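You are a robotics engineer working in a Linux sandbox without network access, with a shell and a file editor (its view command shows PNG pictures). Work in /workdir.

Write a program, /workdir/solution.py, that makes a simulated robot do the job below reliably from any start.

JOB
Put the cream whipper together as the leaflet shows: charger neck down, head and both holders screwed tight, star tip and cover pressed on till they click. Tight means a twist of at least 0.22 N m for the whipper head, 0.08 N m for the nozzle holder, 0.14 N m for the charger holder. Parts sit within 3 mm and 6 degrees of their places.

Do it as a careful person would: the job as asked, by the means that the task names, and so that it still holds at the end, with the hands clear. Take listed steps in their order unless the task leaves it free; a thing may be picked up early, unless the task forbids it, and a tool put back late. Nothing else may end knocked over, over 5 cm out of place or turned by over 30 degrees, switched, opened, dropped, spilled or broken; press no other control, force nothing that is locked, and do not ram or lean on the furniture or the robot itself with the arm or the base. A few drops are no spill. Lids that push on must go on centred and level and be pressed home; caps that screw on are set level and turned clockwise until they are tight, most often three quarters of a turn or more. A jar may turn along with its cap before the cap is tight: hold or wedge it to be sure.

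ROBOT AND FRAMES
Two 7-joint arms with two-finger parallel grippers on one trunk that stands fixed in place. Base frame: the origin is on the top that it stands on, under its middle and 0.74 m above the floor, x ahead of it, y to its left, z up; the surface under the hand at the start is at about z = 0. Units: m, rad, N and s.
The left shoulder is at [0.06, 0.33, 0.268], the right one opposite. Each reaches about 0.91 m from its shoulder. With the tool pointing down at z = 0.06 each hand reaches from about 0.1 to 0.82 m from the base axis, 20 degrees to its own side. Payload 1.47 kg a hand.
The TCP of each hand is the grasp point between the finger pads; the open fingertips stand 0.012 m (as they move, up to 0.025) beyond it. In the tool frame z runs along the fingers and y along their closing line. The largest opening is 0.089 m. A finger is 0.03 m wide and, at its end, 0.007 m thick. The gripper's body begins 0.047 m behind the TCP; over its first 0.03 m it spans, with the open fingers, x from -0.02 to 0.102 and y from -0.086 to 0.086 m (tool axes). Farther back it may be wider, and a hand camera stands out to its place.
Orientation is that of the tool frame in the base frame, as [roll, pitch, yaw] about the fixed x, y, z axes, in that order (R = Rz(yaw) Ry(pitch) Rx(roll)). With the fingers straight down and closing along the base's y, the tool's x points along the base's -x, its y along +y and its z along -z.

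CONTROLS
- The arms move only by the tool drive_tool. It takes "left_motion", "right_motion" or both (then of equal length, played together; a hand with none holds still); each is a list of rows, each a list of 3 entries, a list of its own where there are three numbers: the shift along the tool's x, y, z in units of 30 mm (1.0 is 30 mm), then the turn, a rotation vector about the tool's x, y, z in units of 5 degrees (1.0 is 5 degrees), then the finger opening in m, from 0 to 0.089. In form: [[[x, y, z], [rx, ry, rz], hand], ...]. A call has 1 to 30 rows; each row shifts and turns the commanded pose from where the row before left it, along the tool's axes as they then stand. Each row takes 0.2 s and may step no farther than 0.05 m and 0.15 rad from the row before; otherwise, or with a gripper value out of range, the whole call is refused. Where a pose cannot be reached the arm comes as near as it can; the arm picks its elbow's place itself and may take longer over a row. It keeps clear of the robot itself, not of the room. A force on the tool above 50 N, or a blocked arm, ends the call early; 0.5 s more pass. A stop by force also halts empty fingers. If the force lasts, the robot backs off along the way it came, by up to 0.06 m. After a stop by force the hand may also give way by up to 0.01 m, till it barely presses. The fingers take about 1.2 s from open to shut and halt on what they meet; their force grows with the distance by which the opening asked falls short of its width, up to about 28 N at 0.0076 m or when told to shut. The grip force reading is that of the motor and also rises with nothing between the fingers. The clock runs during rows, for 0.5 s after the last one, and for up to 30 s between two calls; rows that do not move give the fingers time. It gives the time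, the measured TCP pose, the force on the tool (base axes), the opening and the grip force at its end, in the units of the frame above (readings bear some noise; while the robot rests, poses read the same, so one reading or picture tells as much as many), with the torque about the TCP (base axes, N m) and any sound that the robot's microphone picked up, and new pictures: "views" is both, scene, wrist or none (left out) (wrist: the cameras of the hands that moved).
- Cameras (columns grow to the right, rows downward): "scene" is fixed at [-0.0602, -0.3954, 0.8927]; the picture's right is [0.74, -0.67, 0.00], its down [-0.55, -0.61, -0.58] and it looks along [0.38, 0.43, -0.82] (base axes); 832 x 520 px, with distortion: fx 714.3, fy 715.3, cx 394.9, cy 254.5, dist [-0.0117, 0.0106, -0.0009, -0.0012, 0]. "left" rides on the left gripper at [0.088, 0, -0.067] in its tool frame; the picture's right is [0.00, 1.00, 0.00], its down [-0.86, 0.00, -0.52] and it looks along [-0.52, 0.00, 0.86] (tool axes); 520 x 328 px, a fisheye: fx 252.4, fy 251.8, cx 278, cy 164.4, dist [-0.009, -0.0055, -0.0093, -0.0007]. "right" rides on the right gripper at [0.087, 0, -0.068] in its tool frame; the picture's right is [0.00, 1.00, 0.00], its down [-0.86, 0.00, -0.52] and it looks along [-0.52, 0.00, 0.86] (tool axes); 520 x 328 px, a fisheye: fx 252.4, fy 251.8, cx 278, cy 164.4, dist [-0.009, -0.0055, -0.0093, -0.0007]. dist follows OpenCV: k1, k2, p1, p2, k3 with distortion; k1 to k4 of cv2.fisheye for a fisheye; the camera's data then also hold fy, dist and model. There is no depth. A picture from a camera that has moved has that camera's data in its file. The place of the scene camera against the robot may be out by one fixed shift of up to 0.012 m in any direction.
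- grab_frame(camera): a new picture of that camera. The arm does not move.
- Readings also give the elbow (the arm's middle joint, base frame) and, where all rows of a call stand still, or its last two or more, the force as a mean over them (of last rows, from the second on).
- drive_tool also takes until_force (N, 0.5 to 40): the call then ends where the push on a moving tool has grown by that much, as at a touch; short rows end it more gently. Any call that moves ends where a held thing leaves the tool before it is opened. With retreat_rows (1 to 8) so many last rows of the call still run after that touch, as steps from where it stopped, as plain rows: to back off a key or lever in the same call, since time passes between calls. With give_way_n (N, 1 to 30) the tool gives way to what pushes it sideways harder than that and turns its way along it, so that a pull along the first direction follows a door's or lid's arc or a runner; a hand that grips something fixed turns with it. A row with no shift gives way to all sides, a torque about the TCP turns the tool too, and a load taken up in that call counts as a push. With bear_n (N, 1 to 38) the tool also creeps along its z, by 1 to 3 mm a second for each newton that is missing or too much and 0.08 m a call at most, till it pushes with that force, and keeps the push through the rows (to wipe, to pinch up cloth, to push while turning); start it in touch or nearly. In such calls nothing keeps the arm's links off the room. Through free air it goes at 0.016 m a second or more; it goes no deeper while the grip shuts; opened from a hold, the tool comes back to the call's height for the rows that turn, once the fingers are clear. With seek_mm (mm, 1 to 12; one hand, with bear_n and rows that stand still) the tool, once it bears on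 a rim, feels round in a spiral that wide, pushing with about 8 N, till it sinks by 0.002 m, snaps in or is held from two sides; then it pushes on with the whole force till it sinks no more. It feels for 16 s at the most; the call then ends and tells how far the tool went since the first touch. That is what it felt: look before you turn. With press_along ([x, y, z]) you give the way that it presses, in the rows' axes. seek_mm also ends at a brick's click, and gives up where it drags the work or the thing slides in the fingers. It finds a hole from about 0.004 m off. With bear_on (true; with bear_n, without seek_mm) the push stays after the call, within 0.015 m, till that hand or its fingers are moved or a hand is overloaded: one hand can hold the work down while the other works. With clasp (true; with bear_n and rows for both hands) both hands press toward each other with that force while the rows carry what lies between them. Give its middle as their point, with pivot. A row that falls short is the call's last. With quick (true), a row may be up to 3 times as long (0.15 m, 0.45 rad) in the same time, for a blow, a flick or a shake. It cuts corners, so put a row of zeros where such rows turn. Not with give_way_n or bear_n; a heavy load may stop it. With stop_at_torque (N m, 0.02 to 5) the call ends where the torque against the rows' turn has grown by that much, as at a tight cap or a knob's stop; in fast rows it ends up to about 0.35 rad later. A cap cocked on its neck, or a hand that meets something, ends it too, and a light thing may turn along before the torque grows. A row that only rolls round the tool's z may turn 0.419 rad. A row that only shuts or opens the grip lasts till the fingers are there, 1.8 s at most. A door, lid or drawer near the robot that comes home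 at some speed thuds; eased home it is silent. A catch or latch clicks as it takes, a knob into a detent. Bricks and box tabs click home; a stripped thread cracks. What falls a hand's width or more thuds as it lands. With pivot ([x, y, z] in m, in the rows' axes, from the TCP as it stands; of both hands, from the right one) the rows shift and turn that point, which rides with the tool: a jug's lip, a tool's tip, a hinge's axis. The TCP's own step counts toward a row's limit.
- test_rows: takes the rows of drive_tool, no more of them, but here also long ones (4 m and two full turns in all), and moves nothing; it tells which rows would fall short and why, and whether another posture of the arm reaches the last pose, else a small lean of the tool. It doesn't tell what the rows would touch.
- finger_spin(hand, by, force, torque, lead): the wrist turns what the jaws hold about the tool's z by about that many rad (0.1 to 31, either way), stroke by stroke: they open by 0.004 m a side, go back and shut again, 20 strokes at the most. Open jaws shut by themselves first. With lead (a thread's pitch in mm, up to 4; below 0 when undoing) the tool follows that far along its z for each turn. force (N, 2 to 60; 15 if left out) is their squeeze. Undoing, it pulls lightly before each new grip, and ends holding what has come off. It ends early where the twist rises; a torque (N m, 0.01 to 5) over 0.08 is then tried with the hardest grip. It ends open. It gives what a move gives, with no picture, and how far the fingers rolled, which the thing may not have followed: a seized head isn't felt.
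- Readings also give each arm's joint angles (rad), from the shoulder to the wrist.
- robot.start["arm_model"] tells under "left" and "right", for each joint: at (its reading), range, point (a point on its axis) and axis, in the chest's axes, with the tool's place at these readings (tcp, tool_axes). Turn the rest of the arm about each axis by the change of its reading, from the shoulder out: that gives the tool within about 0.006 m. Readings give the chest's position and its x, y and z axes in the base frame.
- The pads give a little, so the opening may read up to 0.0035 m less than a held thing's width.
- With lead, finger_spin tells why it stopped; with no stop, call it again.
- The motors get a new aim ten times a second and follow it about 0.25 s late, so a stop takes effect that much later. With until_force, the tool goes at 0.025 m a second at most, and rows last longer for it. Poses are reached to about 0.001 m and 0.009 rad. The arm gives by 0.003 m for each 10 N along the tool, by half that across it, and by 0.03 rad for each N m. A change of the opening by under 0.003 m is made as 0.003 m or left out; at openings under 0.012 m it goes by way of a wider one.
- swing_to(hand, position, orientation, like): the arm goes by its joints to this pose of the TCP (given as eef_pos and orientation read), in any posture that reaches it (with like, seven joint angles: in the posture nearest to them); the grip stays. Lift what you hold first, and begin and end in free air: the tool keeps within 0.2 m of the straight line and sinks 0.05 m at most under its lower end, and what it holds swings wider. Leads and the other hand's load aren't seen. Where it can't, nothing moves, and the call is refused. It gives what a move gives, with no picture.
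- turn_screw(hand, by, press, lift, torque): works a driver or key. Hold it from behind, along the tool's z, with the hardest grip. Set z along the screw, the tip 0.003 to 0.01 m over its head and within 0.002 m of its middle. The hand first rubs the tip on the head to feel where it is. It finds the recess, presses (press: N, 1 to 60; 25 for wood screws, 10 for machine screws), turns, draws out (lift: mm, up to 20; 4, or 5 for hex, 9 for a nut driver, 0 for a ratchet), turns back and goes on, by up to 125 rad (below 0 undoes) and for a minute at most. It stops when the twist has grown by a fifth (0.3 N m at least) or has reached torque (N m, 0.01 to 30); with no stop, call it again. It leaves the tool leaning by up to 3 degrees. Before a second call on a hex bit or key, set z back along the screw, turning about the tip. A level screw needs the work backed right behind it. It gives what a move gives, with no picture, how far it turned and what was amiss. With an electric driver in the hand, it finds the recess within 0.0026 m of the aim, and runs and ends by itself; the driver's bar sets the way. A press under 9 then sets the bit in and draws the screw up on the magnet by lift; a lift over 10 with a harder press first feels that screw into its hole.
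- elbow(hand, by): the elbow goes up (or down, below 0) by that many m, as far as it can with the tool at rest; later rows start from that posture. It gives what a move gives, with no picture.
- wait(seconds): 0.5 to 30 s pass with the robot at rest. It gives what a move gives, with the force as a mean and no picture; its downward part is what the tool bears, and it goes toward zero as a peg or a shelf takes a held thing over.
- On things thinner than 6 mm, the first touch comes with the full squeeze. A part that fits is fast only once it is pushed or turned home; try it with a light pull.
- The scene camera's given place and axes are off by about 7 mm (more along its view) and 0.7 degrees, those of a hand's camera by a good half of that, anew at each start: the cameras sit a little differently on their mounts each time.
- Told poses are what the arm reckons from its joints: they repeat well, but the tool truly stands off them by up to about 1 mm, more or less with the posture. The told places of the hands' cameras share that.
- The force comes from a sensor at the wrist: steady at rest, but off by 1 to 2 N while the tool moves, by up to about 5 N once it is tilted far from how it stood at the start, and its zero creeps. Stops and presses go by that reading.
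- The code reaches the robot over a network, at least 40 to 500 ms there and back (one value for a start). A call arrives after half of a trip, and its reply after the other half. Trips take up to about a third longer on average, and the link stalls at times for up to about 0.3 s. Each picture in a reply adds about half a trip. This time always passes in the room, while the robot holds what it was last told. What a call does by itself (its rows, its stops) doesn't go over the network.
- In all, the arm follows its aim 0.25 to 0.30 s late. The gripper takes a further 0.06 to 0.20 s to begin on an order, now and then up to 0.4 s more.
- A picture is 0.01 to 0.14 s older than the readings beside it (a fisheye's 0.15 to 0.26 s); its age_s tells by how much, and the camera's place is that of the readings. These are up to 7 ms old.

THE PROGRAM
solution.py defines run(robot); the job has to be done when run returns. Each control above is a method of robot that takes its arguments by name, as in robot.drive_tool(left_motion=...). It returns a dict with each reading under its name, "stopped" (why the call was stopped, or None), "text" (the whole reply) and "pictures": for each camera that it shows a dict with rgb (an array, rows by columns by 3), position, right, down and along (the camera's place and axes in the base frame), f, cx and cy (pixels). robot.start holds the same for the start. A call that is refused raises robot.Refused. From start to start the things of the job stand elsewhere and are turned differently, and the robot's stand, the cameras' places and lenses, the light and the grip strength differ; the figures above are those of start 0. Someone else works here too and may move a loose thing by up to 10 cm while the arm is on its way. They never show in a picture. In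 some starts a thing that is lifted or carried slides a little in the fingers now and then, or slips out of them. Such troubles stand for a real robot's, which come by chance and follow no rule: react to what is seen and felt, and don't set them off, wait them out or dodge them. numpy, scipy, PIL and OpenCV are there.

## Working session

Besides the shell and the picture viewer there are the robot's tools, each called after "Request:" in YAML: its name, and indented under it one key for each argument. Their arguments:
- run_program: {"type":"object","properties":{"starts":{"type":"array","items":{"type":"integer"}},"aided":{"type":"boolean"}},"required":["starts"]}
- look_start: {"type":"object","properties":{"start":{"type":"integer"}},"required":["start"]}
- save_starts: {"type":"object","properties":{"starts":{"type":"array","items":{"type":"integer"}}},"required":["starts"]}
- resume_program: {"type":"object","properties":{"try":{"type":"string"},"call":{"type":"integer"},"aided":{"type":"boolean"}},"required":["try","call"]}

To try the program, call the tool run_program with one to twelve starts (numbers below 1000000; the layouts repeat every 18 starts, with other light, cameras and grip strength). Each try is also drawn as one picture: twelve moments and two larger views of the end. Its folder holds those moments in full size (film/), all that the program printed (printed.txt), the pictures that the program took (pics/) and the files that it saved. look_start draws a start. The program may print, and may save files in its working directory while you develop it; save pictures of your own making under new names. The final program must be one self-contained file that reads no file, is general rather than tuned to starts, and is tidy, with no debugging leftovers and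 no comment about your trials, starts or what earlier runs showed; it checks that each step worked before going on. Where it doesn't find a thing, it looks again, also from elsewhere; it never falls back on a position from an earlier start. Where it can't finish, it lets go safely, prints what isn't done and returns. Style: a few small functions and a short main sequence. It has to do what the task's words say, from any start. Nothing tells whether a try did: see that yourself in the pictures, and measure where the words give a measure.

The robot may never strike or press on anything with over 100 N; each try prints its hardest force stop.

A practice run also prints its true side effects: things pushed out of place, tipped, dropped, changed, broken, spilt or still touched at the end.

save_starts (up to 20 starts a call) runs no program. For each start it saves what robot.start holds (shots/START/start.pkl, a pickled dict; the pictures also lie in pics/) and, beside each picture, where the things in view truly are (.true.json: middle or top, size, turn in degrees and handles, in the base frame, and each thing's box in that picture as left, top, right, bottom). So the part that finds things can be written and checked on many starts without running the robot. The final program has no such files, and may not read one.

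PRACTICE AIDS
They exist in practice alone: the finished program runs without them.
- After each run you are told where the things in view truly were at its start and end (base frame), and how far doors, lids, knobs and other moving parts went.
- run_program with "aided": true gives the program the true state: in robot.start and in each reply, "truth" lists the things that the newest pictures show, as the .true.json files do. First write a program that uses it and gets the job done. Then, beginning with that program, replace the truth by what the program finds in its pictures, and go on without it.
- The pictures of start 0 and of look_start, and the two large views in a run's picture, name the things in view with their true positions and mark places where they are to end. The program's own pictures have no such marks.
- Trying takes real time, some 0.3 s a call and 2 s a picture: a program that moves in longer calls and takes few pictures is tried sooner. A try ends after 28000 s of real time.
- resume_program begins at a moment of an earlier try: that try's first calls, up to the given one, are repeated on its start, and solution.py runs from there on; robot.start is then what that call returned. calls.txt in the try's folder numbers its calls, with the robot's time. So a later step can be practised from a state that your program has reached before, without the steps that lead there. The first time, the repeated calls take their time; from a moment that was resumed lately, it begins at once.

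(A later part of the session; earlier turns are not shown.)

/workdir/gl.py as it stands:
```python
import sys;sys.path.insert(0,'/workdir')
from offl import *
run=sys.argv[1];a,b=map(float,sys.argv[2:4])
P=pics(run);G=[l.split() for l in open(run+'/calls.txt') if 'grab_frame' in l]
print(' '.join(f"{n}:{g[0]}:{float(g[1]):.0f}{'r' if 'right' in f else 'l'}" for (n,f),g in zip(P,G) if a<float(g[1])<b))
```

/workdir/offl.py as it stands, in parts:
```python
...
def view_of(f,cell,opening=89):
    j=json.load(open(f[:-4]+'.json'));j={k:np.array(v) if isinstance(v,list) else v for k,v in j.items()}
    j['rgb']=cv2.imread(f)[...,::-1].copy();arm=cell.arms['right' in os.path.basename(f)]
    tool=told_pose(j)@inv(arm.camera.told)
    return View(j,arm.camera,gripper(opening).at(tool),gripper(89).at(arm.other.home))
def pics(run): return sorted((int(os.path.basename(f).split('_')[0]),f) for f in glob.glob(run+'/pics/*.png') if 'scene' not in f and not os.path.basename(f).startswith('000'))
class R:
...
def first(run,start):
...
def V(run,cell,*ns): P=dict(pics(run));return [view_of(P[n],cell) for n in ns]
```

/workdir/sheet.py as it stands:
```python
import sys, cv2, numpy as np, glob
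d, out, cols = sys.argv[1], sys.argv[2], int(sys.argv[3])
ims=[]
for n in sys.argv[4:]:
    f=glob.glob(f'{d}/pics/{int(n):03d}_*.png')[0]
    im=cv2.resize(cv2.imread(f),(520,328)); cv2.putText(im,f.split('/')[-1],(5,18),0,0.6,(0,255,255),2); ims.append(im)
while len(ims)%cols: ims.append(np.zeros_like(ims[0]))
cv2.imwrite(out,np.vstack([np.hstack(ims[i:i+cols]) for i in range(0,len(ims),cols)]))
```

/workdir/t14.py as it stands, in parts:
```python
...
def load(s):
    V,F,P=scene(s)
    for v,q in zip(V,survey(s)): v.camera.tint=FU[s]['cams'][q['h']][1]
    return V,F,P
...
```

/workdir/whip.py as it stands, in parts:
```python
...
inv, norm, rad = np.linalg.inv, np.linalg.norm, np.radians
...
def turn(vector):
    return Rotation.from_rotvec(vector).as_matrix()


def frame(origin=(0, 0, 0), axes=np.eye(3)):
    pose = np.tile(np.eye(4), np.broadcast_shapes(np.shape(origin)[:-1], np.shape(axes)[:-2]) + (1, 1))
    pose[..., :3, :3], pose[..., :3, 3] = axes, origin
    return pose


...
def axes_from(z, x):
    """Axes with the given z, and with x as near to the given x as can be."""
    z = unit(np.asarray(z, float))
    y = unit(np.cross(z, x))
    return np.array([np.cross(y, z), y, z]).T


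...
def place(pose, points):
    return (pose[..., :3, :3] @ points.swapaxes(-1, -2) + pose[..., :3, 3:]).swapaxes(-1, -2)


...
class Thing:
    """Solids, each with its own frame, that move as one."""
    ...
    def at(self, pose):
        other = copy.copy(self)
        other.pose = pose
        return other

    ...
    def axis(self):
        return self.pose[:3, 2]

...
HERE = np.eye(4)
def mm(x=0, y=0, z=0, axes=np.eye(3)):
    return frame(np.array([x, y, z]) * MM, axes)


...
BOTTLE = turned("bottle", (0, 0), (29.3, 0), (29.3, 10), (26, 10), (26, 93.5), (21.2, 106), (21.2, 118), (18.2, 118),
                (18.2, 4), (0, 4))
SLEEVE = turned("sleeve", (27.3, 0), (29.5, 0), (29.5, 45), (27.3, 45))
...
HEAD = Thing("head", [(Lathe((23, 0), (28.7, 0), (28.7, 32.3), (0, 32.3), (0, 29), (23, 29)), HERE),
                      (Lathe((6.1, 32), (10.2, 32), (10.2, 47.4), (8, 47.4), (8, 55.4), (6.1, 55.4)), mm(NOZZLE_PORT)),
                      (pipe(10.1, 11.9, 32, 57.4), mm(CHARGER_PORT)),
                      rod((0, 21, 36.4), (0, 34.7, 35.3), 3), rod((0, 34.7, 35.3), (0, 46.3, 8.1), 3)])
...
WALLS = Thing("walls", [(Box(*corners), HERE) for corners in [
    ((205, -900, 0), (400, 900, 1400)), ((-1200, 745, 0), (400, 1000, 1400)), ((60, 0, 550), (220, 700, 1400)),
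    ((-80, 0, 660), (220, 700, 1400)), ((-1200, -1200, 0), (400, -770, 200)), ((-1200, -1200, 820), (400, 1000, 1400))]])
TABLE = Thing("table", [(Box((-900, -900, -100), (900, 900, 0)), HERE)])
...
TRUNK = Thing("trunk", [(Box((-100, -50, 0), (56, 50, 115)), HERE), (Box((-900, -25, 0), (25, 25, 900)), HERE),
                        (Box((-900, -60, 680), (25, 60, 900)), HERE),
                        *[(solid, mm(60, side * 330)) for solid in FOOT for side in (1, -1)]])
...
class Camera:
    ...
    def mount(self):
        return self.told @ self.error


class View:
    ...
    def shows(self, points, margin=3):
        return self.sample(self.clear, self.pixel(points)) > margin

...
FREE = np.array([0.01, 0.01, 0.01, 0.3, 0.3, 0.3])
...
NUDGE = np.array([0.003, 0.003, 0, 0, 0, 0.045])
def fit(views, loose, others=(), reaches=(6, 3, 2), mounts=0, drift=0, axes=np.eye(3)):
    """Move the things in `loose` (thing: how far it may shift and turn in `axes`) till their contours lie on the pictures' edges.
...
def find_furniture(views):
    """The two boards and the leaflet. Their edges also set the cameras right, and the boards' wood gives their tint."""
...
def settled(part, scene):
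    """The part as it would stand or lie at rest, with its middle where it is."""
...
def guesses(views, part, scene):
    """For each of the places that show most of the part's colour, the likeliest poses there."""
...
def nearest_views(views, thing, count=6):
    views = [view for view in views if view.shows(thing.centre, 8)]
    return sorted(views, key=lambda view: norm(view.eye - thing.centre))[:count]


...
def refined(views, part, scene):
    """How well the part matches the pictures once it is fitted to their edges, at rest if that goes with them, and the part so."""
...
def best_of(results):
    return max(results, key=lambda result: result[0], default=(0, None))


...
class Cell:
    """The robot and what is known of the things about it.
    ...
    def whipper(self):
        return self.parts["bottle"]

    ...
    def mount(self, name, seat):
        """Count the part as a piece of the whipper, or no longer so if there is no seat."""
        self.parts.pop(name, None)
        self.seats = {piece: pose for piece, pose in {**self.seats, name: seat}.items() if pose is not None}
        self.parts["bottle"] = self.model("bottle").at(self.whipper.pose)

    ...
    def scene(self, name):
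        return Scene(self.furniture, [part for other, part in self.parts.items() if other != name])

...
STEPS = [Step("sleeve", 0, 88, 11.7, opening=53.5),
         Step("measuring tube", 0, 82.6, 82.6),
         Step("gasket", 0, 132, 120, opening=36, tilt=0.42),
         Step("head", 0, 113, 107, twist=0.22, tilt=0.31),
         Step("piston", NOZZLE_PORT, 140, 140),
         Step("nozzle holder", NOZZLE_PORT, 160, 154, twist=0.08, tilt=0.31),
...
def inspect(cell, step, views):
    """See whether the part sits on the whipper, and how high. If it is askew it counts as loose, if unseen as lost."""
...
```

View /workdir/v/a.png

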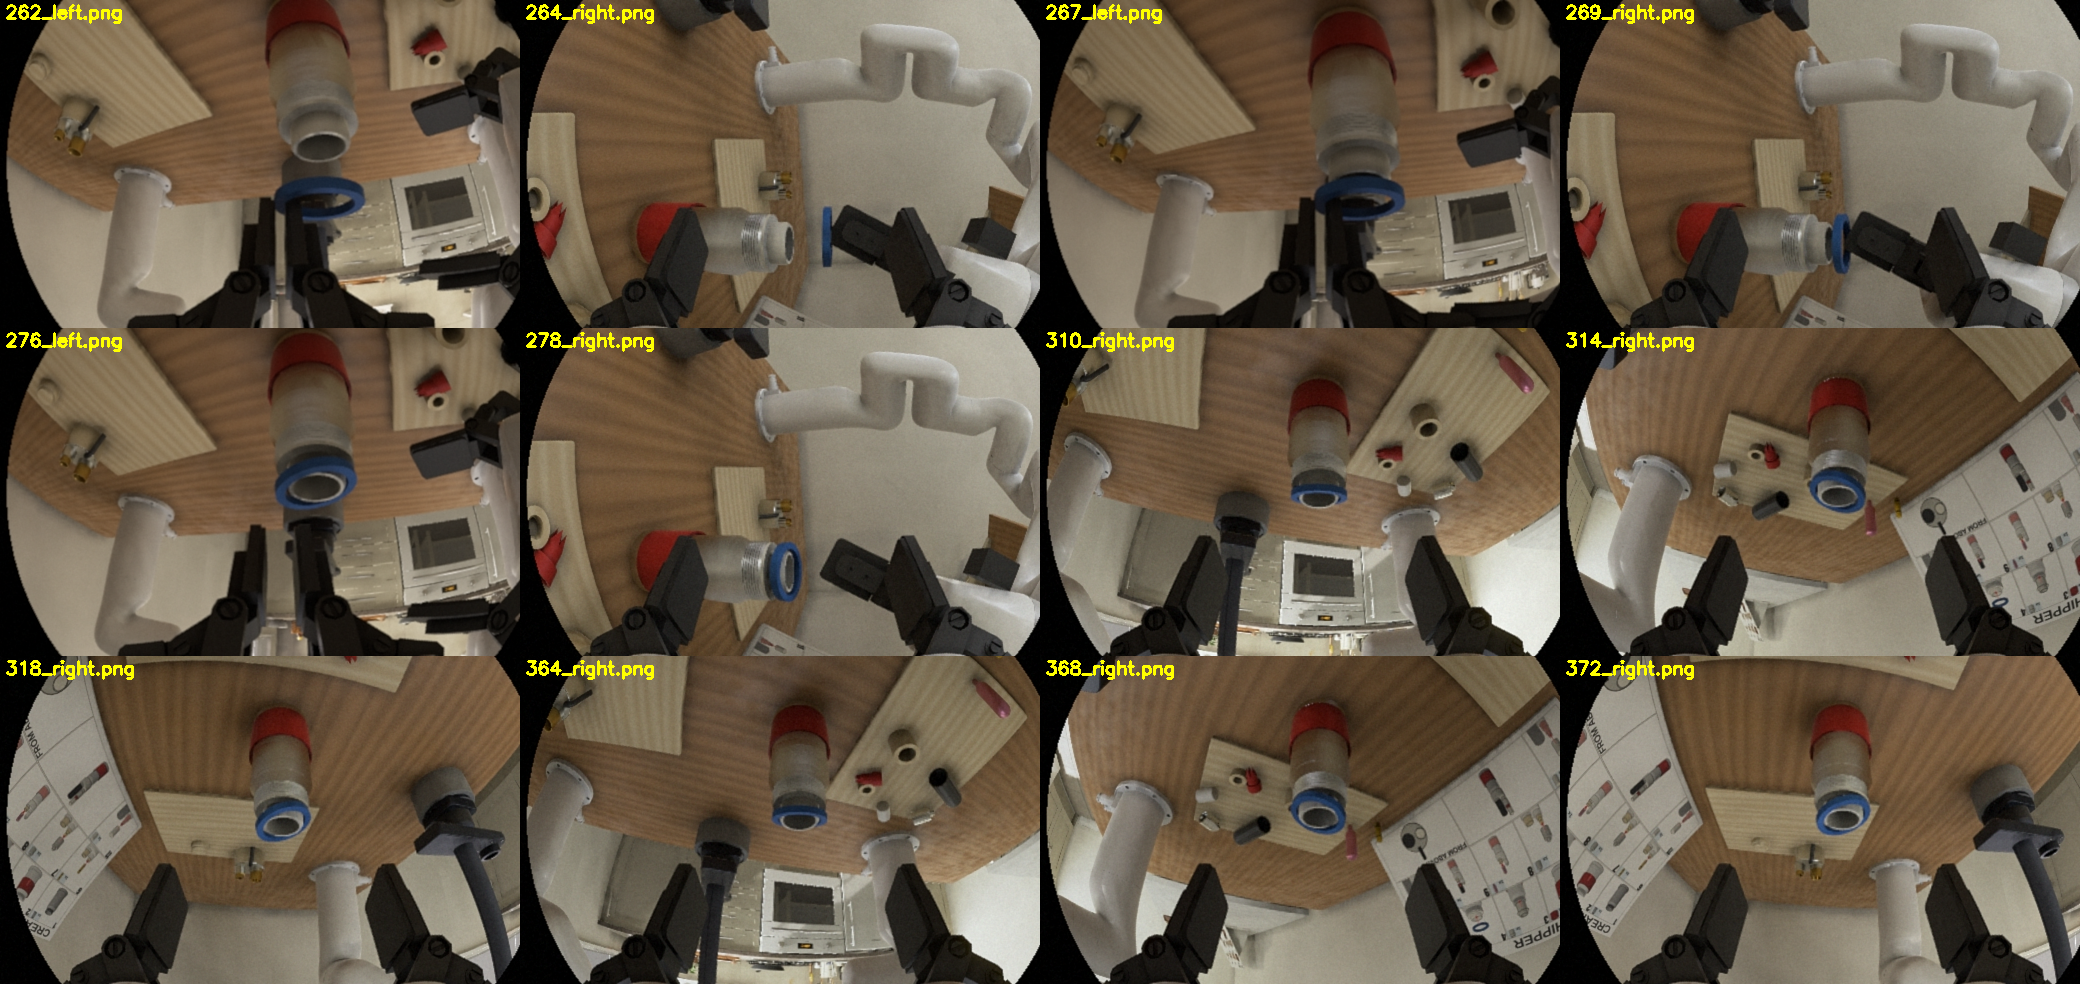

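View /workdir/v/b.png

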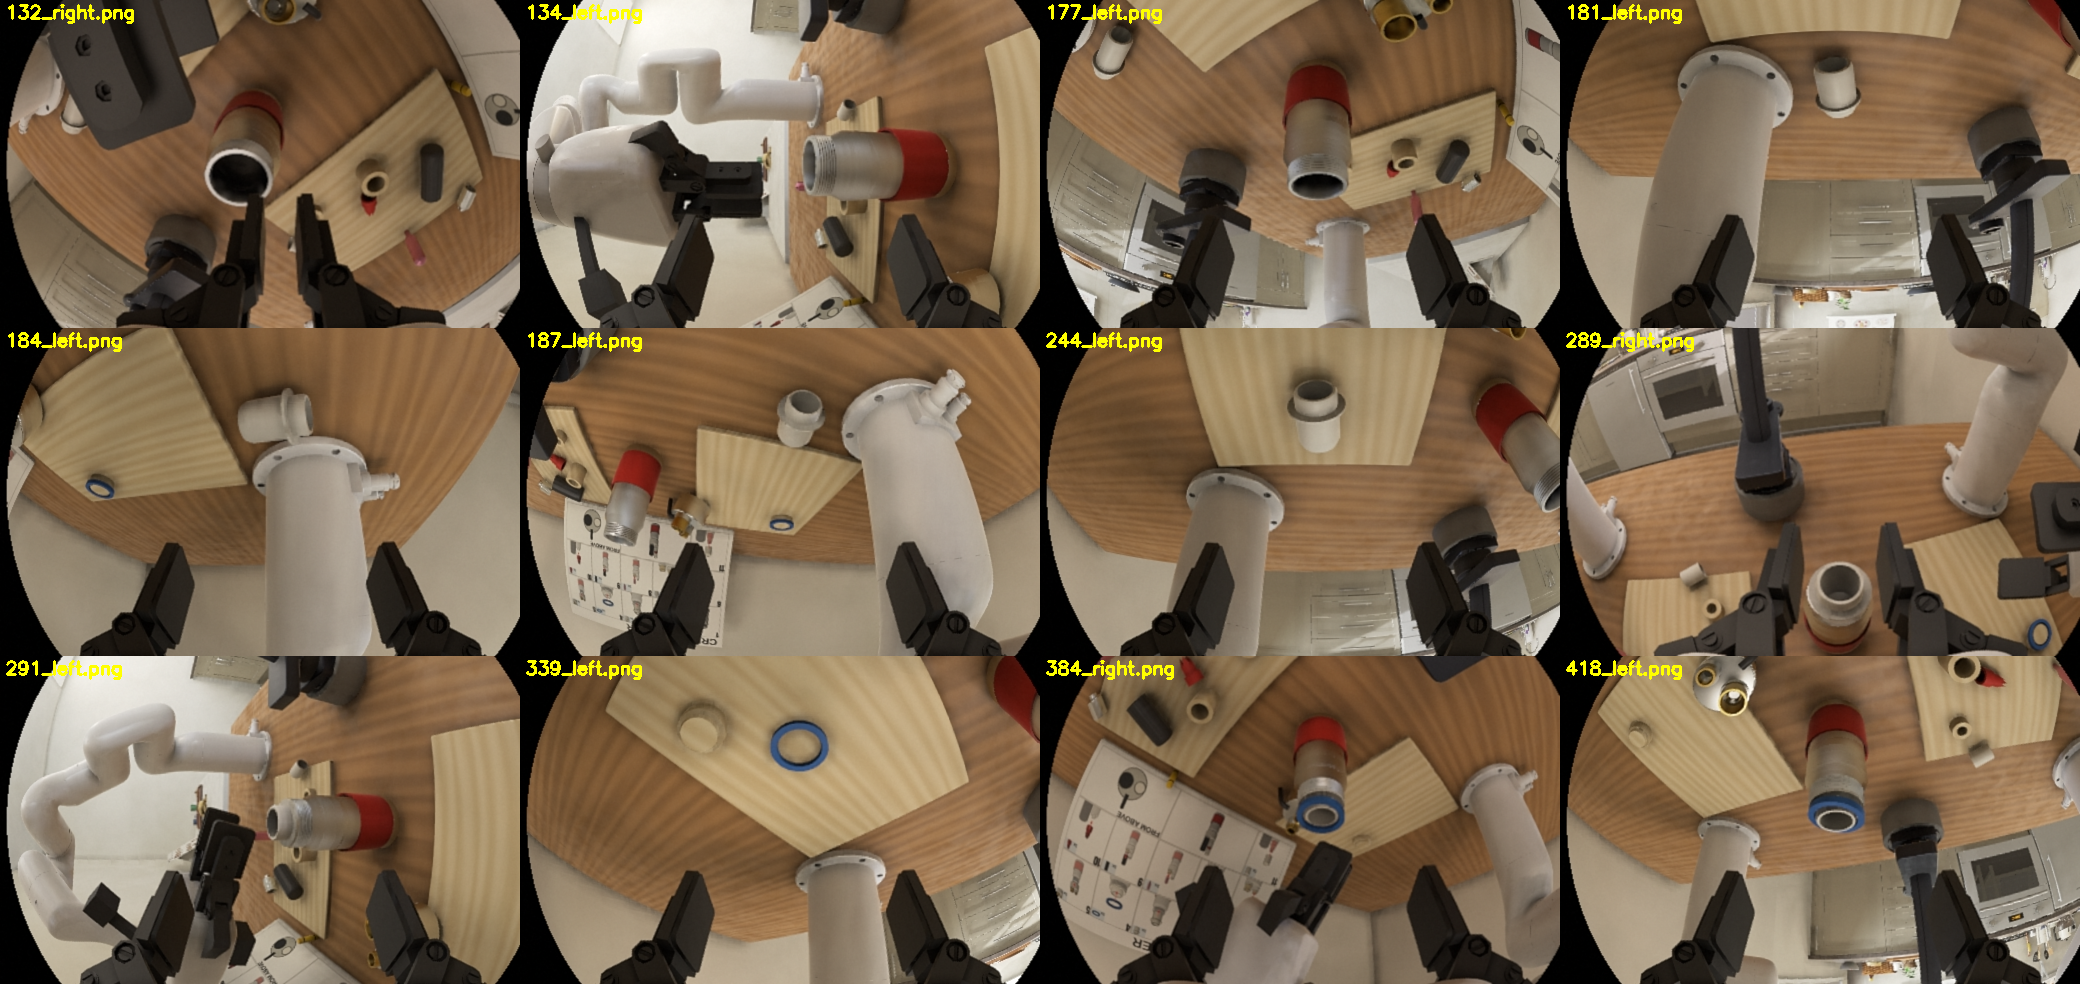

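View /workdir/v/c.png

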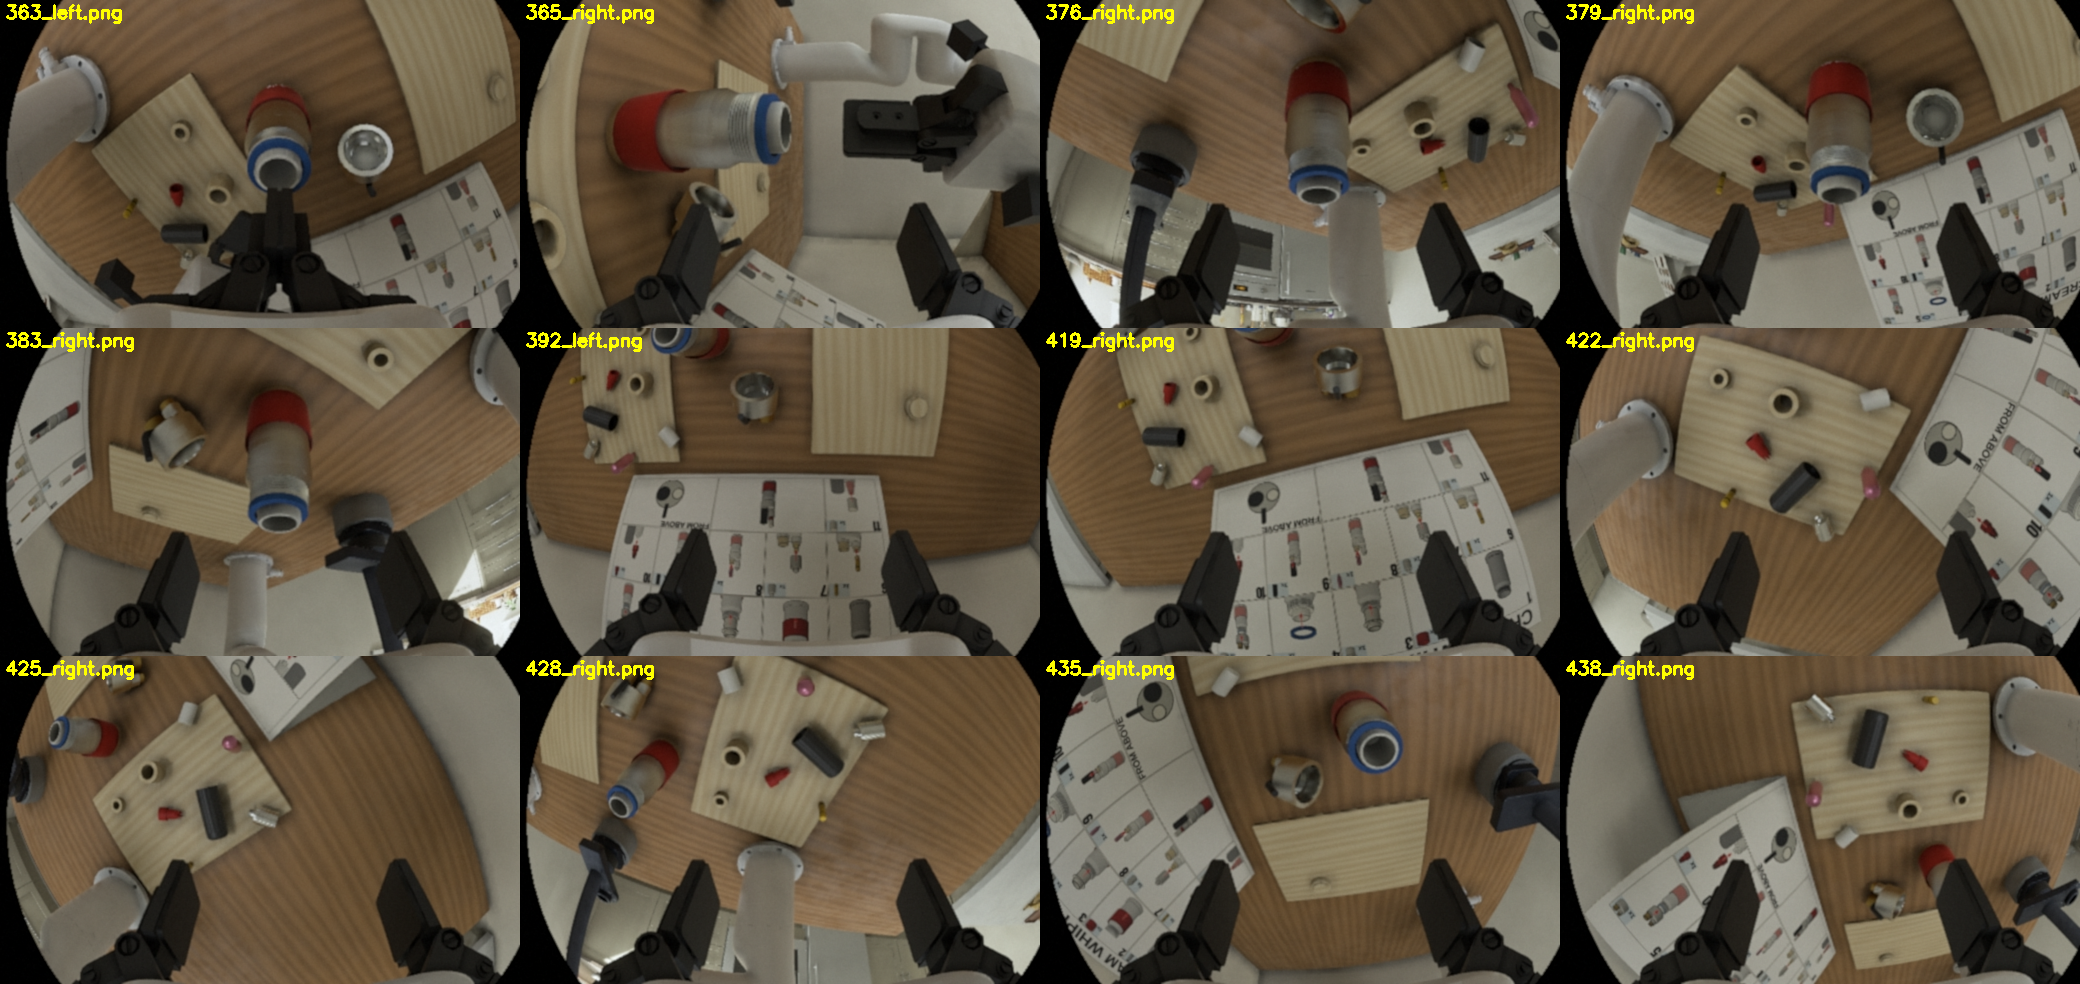

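```bash
cd /workdir; cat > t61.py <<'E'
import sys;sys.path.insert(0,'/workdir')
from offl import *
run='runs/094_start3028';c=Cell(R(3028));P=pics(run);vs=[view_of(f,c) for n,f in P[:16]];c.furniture=find_furniture(vs)
pose=mm(212,53.5,0)
for n,f in P:
    if n<130: continue
    v=view_of(f,c);b=BOTTLE.at(pose)
    if not v.shows(b.centre-0.04*Z,20) or norm(v.eye-b.centre)>0.33: continue
    res=[]
    for z in (11.7,9,6.5):
        t=Thing('w',[(SLEEVE.solids[0][0],mm(0,0,z))]).at(pose)
        res.append(fit([v],{t:NUDGE*0.5},[],reaches=(4,2))[0])
    if max(res)>0.42: print(f"{n}{os.path.basename(f).split('_')[1][0]}:{'ok mid LOW'.split()[np.argmax(res)]}{max(res):.2f}",end=' ',flush=True)
E
timeout 150 python t61.py; echo; cat o1.txt; python gl.py runs/094_start3028 1000 1800 | head -c 2500
```

```text
132r:mid0.48 134l:ok0.50 156l:ok0.56 170l:ok0.49 173l:mid0.48 177l:ok0.51 244l:ok0.56 248l:ok0.50 262r:ok0.52 279l:mid0.52 284l:mid0.52 291l:mid0.52 342l:ok0.56 346l:ok0.64 368l:ok0.46 370r:ok0.48 374l:ok0.50 376r:mid0.49 382l:ok0.51 384r:mid0.48 394l:mid0.53 418l:mid0.51 421l:ok0.48 425l:mid0.51 432l:mid0.50 435l:ok0.49 439l:mid0.49 447l:ok0.52 470l:mid0.50 473l:ok0.49 477l:mid0.51 485l:ok0.50 493l:ok0.48 532l:mid0.51 592l:LOW0.51 595l:LOW0.49 599l:LOW0.48 610r:LOW0.55 635l:LOW0.50 640l:LOW0.49 643r:mid0.42 645l:LOW0.49 652l:LOW0.50 695r:mid0.43 700r:mid0.43 708r:mid0.44 718l:LOW0.48 769l:LOW0.50 772l:LOW0.46 776l:LOW0.50 811l:mid0.46 813r:LOW0.45 816l:ok0.43 818r:mid0.45 823l:mid0.45 825r:mid0.43 832r:LOW0.67 896l:LOW0.49 951l:LOW0.49 954l:LOW0.48 959l:LOW0.46 970r:LOW0.70 975r:LOW0.52 1041l:LOW0.50 1063l:LOW0.49 1066l:LOW0.46 1070l:mid0.49 1146l:LOW0.50 1149l:LOW0.48 1153l:LOW0.49 
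sleeve 0.55 [163.  101.2  32.5] [-0.  0.  1.]
gasket 0.56 [321.  178.6  20. ] [-0.  0.  1.]
charger 0.6 [ 388.9 -263.8   41.6] [-0.  0.  1.]
star tip 0.47 [ 258.1 -280.5   17.3] [ 0.8 -0.6 -0.1]
charger holder 0.79 [ 311.4 -315.6   24.3] [-0.4 -0.9  0. ]
bottle 0.54 [ 224.6 -105.4   59.9] [0. 0. 1.]
piston 0.57 [ 232.2 -355.5   27.9] [-0. -0.  1.]
head 0.4 [292.2  22.5  37.7] [ 0.  -0.2  1. ]
measuring tube 0.51 [238.1 285.9  19.7] [0.  1.  0.1]
cover 0.68 [ 361.8 -179.9   19.8] [-0.8 -0.6 -0. ]
nozzle holder 0.32 [ 363.5 -359.4   20.7] [-0.6  0.8 -0. ]
660:600:1003r 664:604:1009r 670:609:1018r 680:619:1038l 693:632:1058l 695:634:1059r 698:637:1063l 700:639:1064r 706:644:1073l 708:646:1075r 718:656:1094l 726:664:1108r 769:705:1196l 772:708:1199l 776:712:1206l 782:718:1219r 785:721:1223r 789:725:1230r 798:734:1245l 811:746:1264l 813:748:1266r 816:751:1269l 818:753:1270r 823:758:1281l 825:760:1282r 832:767:1293r 836:771:1299r 841:776:1308r 846:781:1315r 861:795:1342r 863:797:1343l 866:800:1346r 868:802:1348l 881:815:1368r 883:817:1369l 896:829:1390l 904:837:1402r 951:883:1495l 954:886:1498l 959:891:1506l 966:898:1516r 970:902:1522r 975:907:1532r 983:914:1545r 996:927:1569r 998:929:1570l 1001:932:1574r 1003:934:1576l 1006:937:1579r 1008:939:1580l 1028:959:1600r 1030:961:1601l 1041:971:1622l 1063:993:1642l 1066:996:1645l 1070:1000:1650l 1077:1007:1662r 1084:1014:1674r 1088:1018:1680r 1096:1026:1697l 1111:1040:1718l 1113:1042:1719r 1116:1045:1723l 1118:1047:1724r 1121:1050:1728l 1123:1052:1729r 1133:1062:1743l 1135:1064:1745r 1146:1075:1765l 1149:1078:1770l 1153:1082:1775l
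```

```bash
cd /workdir; python sheet.py runs/094_start3028 v/a.png 3 521 532 541 592 595 599; sed -n '470,535p' runs/094_start3028/calls.txt | awk '{printf "%s:%s:%s ",$1,$2,substr($4,1,2)}'; echo; python - <<'E'
import json,numpy as np
for f in ['532_left','541_right']:
    j=json.load(open(f'runs/094_start3028/pics/{f}.json'));print(f,np.round(np.array(j['position'])*1e3,1),np.round(j['along'],3),np.round(j['right'],3))
E
ls runs/094_start3028/film; grep -il "sleeve" runs/*2002*/log.txt | head; cat > t62.py <<'E'
import sys;sys.path.insert(0,'/workdir')
from offl import *
import time
run='runs/094_start3027';c=first(run,3027);c.doubts=[]
front=c.furniture[2].pose;c.room=[TABLE,TRUNK,WALLS.at(frame(front[:3,3]*[1,1,0],axes_from(Z,front[:3,0])))]
for s in STEPS[:3]: c.mount(s.name,mm(s.x,0,s.seat))
c.parts.pop('head');sc=c.scene('head')
vs=V(run,c,*[n for n,f in pics(run) if 390<n<440])
R_=[]
for yaw in range(0,360,30):
    p=HEAD.at(mm(322,-47,33,turn(rad(yaw)*Z)@turn(np.pi*Y))@frame(-HEAD.middle));q=settled(p,sc);s,r=refined(vs,p,sc);R_.append((s,r))
    print(yaw,'settled',q.axis*100,q.centre*1e3,'->',round(s,2),r.axis*100,r.centre*1e3)
for poses in itertools.islice(guesses(vs,HEAD,sc),4): print('guess',[(tuple((p.centre*1e3).round()[:2].astype(int).tolist()),round(p.axis[2])) for p in poses])
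c.parts['head']=best_of(R_)[1];pickle.dump(c,open('c3027.pkl','wb'))
E
timeout 200 python t62.py
```

```text
470:769.4:sw 471:771.8:sw 472:773.8:dr 473:775.4:sw 474:777.0:sw 475:778.6:sw 476:779.7:wa 477:779.8:gr 478:780.7:dr 479:783.7:dr 480:785.8:dr 481:787.3:dr 482:788.8:sw 483:791.3:sw 484:792.4:wa 485:792.5:gr 486:796.0:dr 487:798.1:dr 488:799.5:dr 489:801.5:dr 490:803.3:dr 491:805.0:dr 492:809.0:dr 493:810.5:dr 494:814.7:dr 495:816.4:dr 496:818.6:dr 497:823.4:dr 498:824.8:dr 499:828.6:dr 500:830.3:dr 501:832.5:dr 502:836.5:dr 503:838.3:dr 504:842.6:dr 505:844.3:dr 506:846.5:dr 507:849.1:dr 508:855.5:dr 509:859.3:dr 510:860.8:dr 511:864.4:dr 512:866.1:dr 513:868.1:dr 514:871.2:dr 515:872.2:dr 516:873.2:dr 517:874.2:dr 518:875.3:dr 519:876.3:dr 520:877.7:dr 521:878.7:dr 522:880.3:dr 523:881.5:dr 524:883.9:sw 525:886.2:sw 526:887.5:dr 527:889.0:sw 528:890.5:sw 529:892.0:sw 530:893.4:dr 531:895.8:sw 532:898.2:sw 533:899.2:wa 534:899.3:gr 535:901.6:sw 
532_left [284.  178.5 167.7] [-0.425 -0.749 -0.507] [-0.868  0.497 -0.007]
541_right [170.  128.6 267.7] [ 0.267 -0.447 -0.854] [0.861 0.508 0.003]
00_0s.png
01_38s.png
02_116s.png
03_165s.png
04_298s.png
05_414s.png
06_635s.png
07_868s.png
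08_1071s.png
09_1250s.png
10_1540s.png
11_1782s.png
runs/068_start2002/log.txt
0 settled [ -5.2   0.  -99.9] [322.  -47.   28.5] -> 0.09 [  -1.5   -2.7 -100. ] [320.9 -45.2  27.7]
30 settled [ -5.2  -5.2 -99.7] [322.  -47.   28.2] -> 0.1 [  -0.3   -2.1 -100. ] [321.  -43.1  28.4]
60 settled [ -5.2  -5.2 -99.7] [322.  -47.   28.6] -> 0.11 [ -4.2  -4.8 -99.8] [317.7 -42.9  28.3]
90 settled [  0.   -5.2 -99.9] [322.  -47.   28.5] -> 0.12 [ -2.9  -3.8 -99.9] [316.6 -46.5  28.4]
120 settled [  5.2  -5.2 -99.7] [322.  -47.   28.2] -> 0.15 [  4.2 -10.6 -99.3] [319.1 -49.6  27.6]
150 settled [  5.2  -5.2 -99.7] [322.  -47.   28.6] -> 0.15 [  7.1  -4.4 -99.6] [318.5 -45.3  28.1]
180 settled [  5.2   0.  -99.9] [322.  -47.   28.5] -> 0.12 [ 11.    1.2 -99.4] [325.3 -44.5  28.7]
210 settled [  5.2   5.2 -99.7] [322.  -47.   28.2] -> 0.13 [  1.9   3.9 -99.9] [320.3 -49.6  28.5]
240 settled [  5.2   5.2 -99.7] [322.  -47.   28.6] -> 0.16 [   3.     0.6 -100. ] [319.4 -47.7  28. ]
270 settled [  0.    5.2 -99.9] [322.  -47.   28.5] -> 0.16 [  -1.2    1.1 -100. ] [320.  -43.7  27.9]
300 settled [ -5.2   5.2 -99.7] [322.  -47.   28.2] -> 0.11 [  0.6   8.4 -99.6] [319.3 -47.1  28.5]
330 settled [ -5.2   5.2 -99.7] [322.  -47.   28.6] -> 0.09 [ -8.    1.7 -99.7] [318.4 -48.3  28.4]
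guess [((324, -24), -1), ((332, -24), 0), ((332, -16), 0), ((328, -32), 0), ((336, -12), 0), ((336, -32), 1)]
guess [((344, -48), 0), ((348, -48), 0), ((360, -40), 0), ((356, -44), 0), ((360, -48), 1)]
guess [((360, -20), 0), ((360, -20), 0), ((356, -12), 0), ((364, -24), 0), ((368, -28), 1)]
```

View /workdir/v/a.png

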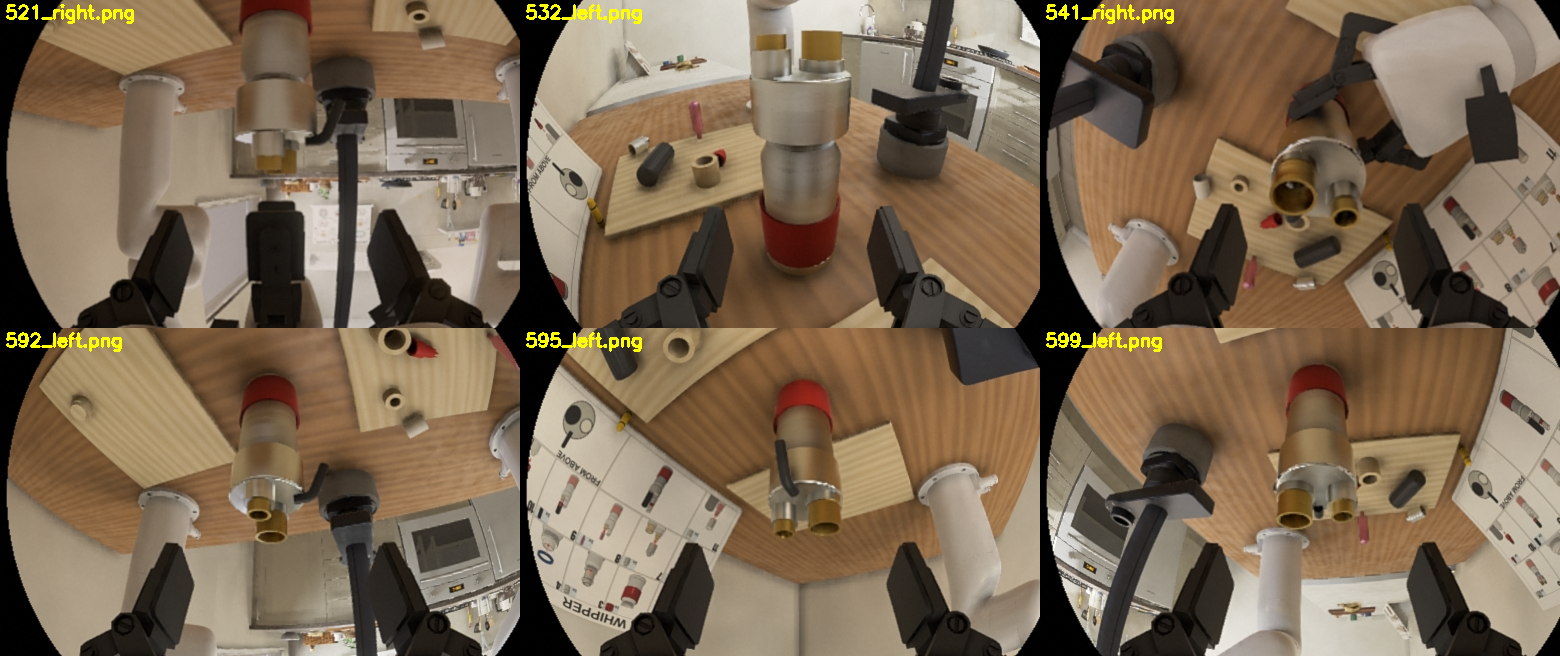

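```bash
cd /workdir; (timeout 170 python - > o2.txt 2>&1 <<'E' &
import sys;sys.path.insert(0,'/workdir')
from offl import *
run='runs/094_start3029';c=Cell(R(3029));P=pics(run);vs=[view_of(f,c) for n,f in P[:16]];c.furniture=find_furniture(vs)
front=c.furniture[2].pose;c.room=[TABLE,TRUNK,WALLS.at(frame(front[:3,3]*[1,1,0],axes_from(Z,front[:3,0])))]
c.parts['bottle']=BOTTLE.at(mm(266,-50,0))
for s in STEPS[:2]: c.mount(s.name,mm(s.x,0,s.seat))
of=W.fit
def f(views,loose,*a,**k):
    r=of(views,loose,*a,**k)
    if len(loose)==2: p=list(loose)[0];print(r,p.axis*100,(p.centre-c.whipper.pose[:3,3])*1e3,flush=True)
    return r
W.fit=f
for ns in [(310,314,318),(364,368,372),(417,420,425)]: inspect(c,STEPS[2],V(run,c,*ns));print(c.seats.get('gasket',HERE)[2,3]*1e3)
c.robot=None;c.state={k:v for k,v in c.state.items() if k!='pictures'};pickle.dump(c,open('c3029.pkl','wb'))
E
); cat > t62.py <<'E'
import sys;sys.path.insert(0,'/workdir')
from offl import *
from scipy.spatial import ConvexHull
run='runs/094_start3027';c=pickle.load(open('c3027.pkl','rb'));sc=c.scene('head')
vs=V(run,c,*[n for n,f in pics(run) if 375<n<440])
R_=[]
for yaw in range(0,360,20):
  for t in (-0.6,0.6):
    p=HEAD.at(mm(322,-47,33,turn(rad(yaw)*Z)@turn((np.pi+t)*X))@frame(-HEAD.middle));s=fit(nearest_views(vs,p),{p:FREE},sc.boards+sc.others,reaches=(6,3,2))[0];R_.append((s,p))
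for s,r in sorted(R_,key=lambda r:-r[0])[:4]: print(round(s,2),r.axis*100,r.centre*1e3,'up in head',r.pose[2,:3]*100,'low',place(r.pose,r.surface)[:,2].min()*1e3)
c.parts['head']=best_of(R_)[1];pickle.dump(c,open('c3027.pkl','wb'))
print(HEAD.middle*1e3)
E
timeout 100 python t62.py; cat o2.txt; grep -n -i "sleeve" runs/068_start2002/log.txt | cut -c1-200 | tail -8
```

```text
0.45 [ 77.9 -11.1 -61.7] [322.3 -46.3  33.4] up in head [ 12.1  77.8 -61.7] low 1.2147739708050567
0.26 [ 62.7 -16.1 -76.2] [319.8 -46.6  28.4] up in head [  3.7  64.7 -76.2] low -6.328878881901943
0.25 [ 67.8  -6.2 -73.2] [323.1 -45.   32.4] up in head [ -0.2  68.1 -73.2] low -2.8005777353124
0.14 [ 49.4  21.5 -84.2] [322.8 -46.6  32.2] up in head [-15.6  51.6 -84.2] low -5.0400205368944935
[ 0.   9.8 28.7]
[np.float64(0.6888386461604045), np.float64(0.5696933365411634)] [-29.1  -8.6  95.3] [ -1.3  -0.6 129.1]
132.44522852788404
[np.float64(0.6780839921245239), np.float64(0.5769204033398836)] [-28.8  -8.1  95.4] [ -1.5  -0.4 129. ]
132.25983456270362
[np.float64(0.6868307283290446), np.float64(0.5709734689862379)] [-29.3  -8.3  95.3] [ -1.7  -0.4 129. ]
132.35344423328092
23:  #100 find_in_hand sleeve 0.75 d[-0.2  0.1  0. ] err[-1.1 -0.4  0.1] tilt1/0 | bottle 0.51 d[-0.2  0.   0. ] err[-1.3 -0.2  0. ] tilt0/0 rel[ -0.2  -1.1 139.6] tilt0.9
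24:  #105 find_in_hand sleeve 0.73 d[-0.1  0.1 -0. ] err[-0.9 -0.4 -0.4] tilt0/1 | bottle 0.50 d[-0.1 -0.   0. ] err[-1.7 -0.1  0. ] tilt0/0 rel[ -0.1  -0.3 124.1] tilt0.2
26:  #112 inspect sleeve 0.72 d[-0.1 -0.1 -0.2] err[-1.9 -0.6 -1.3] tilt0/0 | bottle 0.61 d[0. 0. 0.] err[-1.7 -0.   0. ] tilt0/0 rel[-0.2  0.4 10.2] tilt0.1
214:  #1062 inspect sleeve 0.58 d[-0.3  0.2 -0.9] err[-0.6 -0.7  0.9] tilt3/0 | whipper 0.58 d[-0.9 -1.5  0. ] err[-1. -1.  0.] tilt0/0 rel[ 8.1 -1.  12.4] tilt2.7
215:   note sleeve 0.58 at[202.4  57.3  34.9] err[-0.6 -0.7  0.9] tilt3/0
216:  #1062 TROUBLE the sleeve does not sit right <run>last_look>check>
217:Stopped, since the sleeve does not sit right. Still to be fitted: nothing else.
218:TILTS whipper bottle:0 grip sleeve:0 measuring tube:0 gasket:0 valve piston:0 cream charger:0 whipper head:0 nozzle holder:0 charger holder:0 star tip:1 tip cover:1
```

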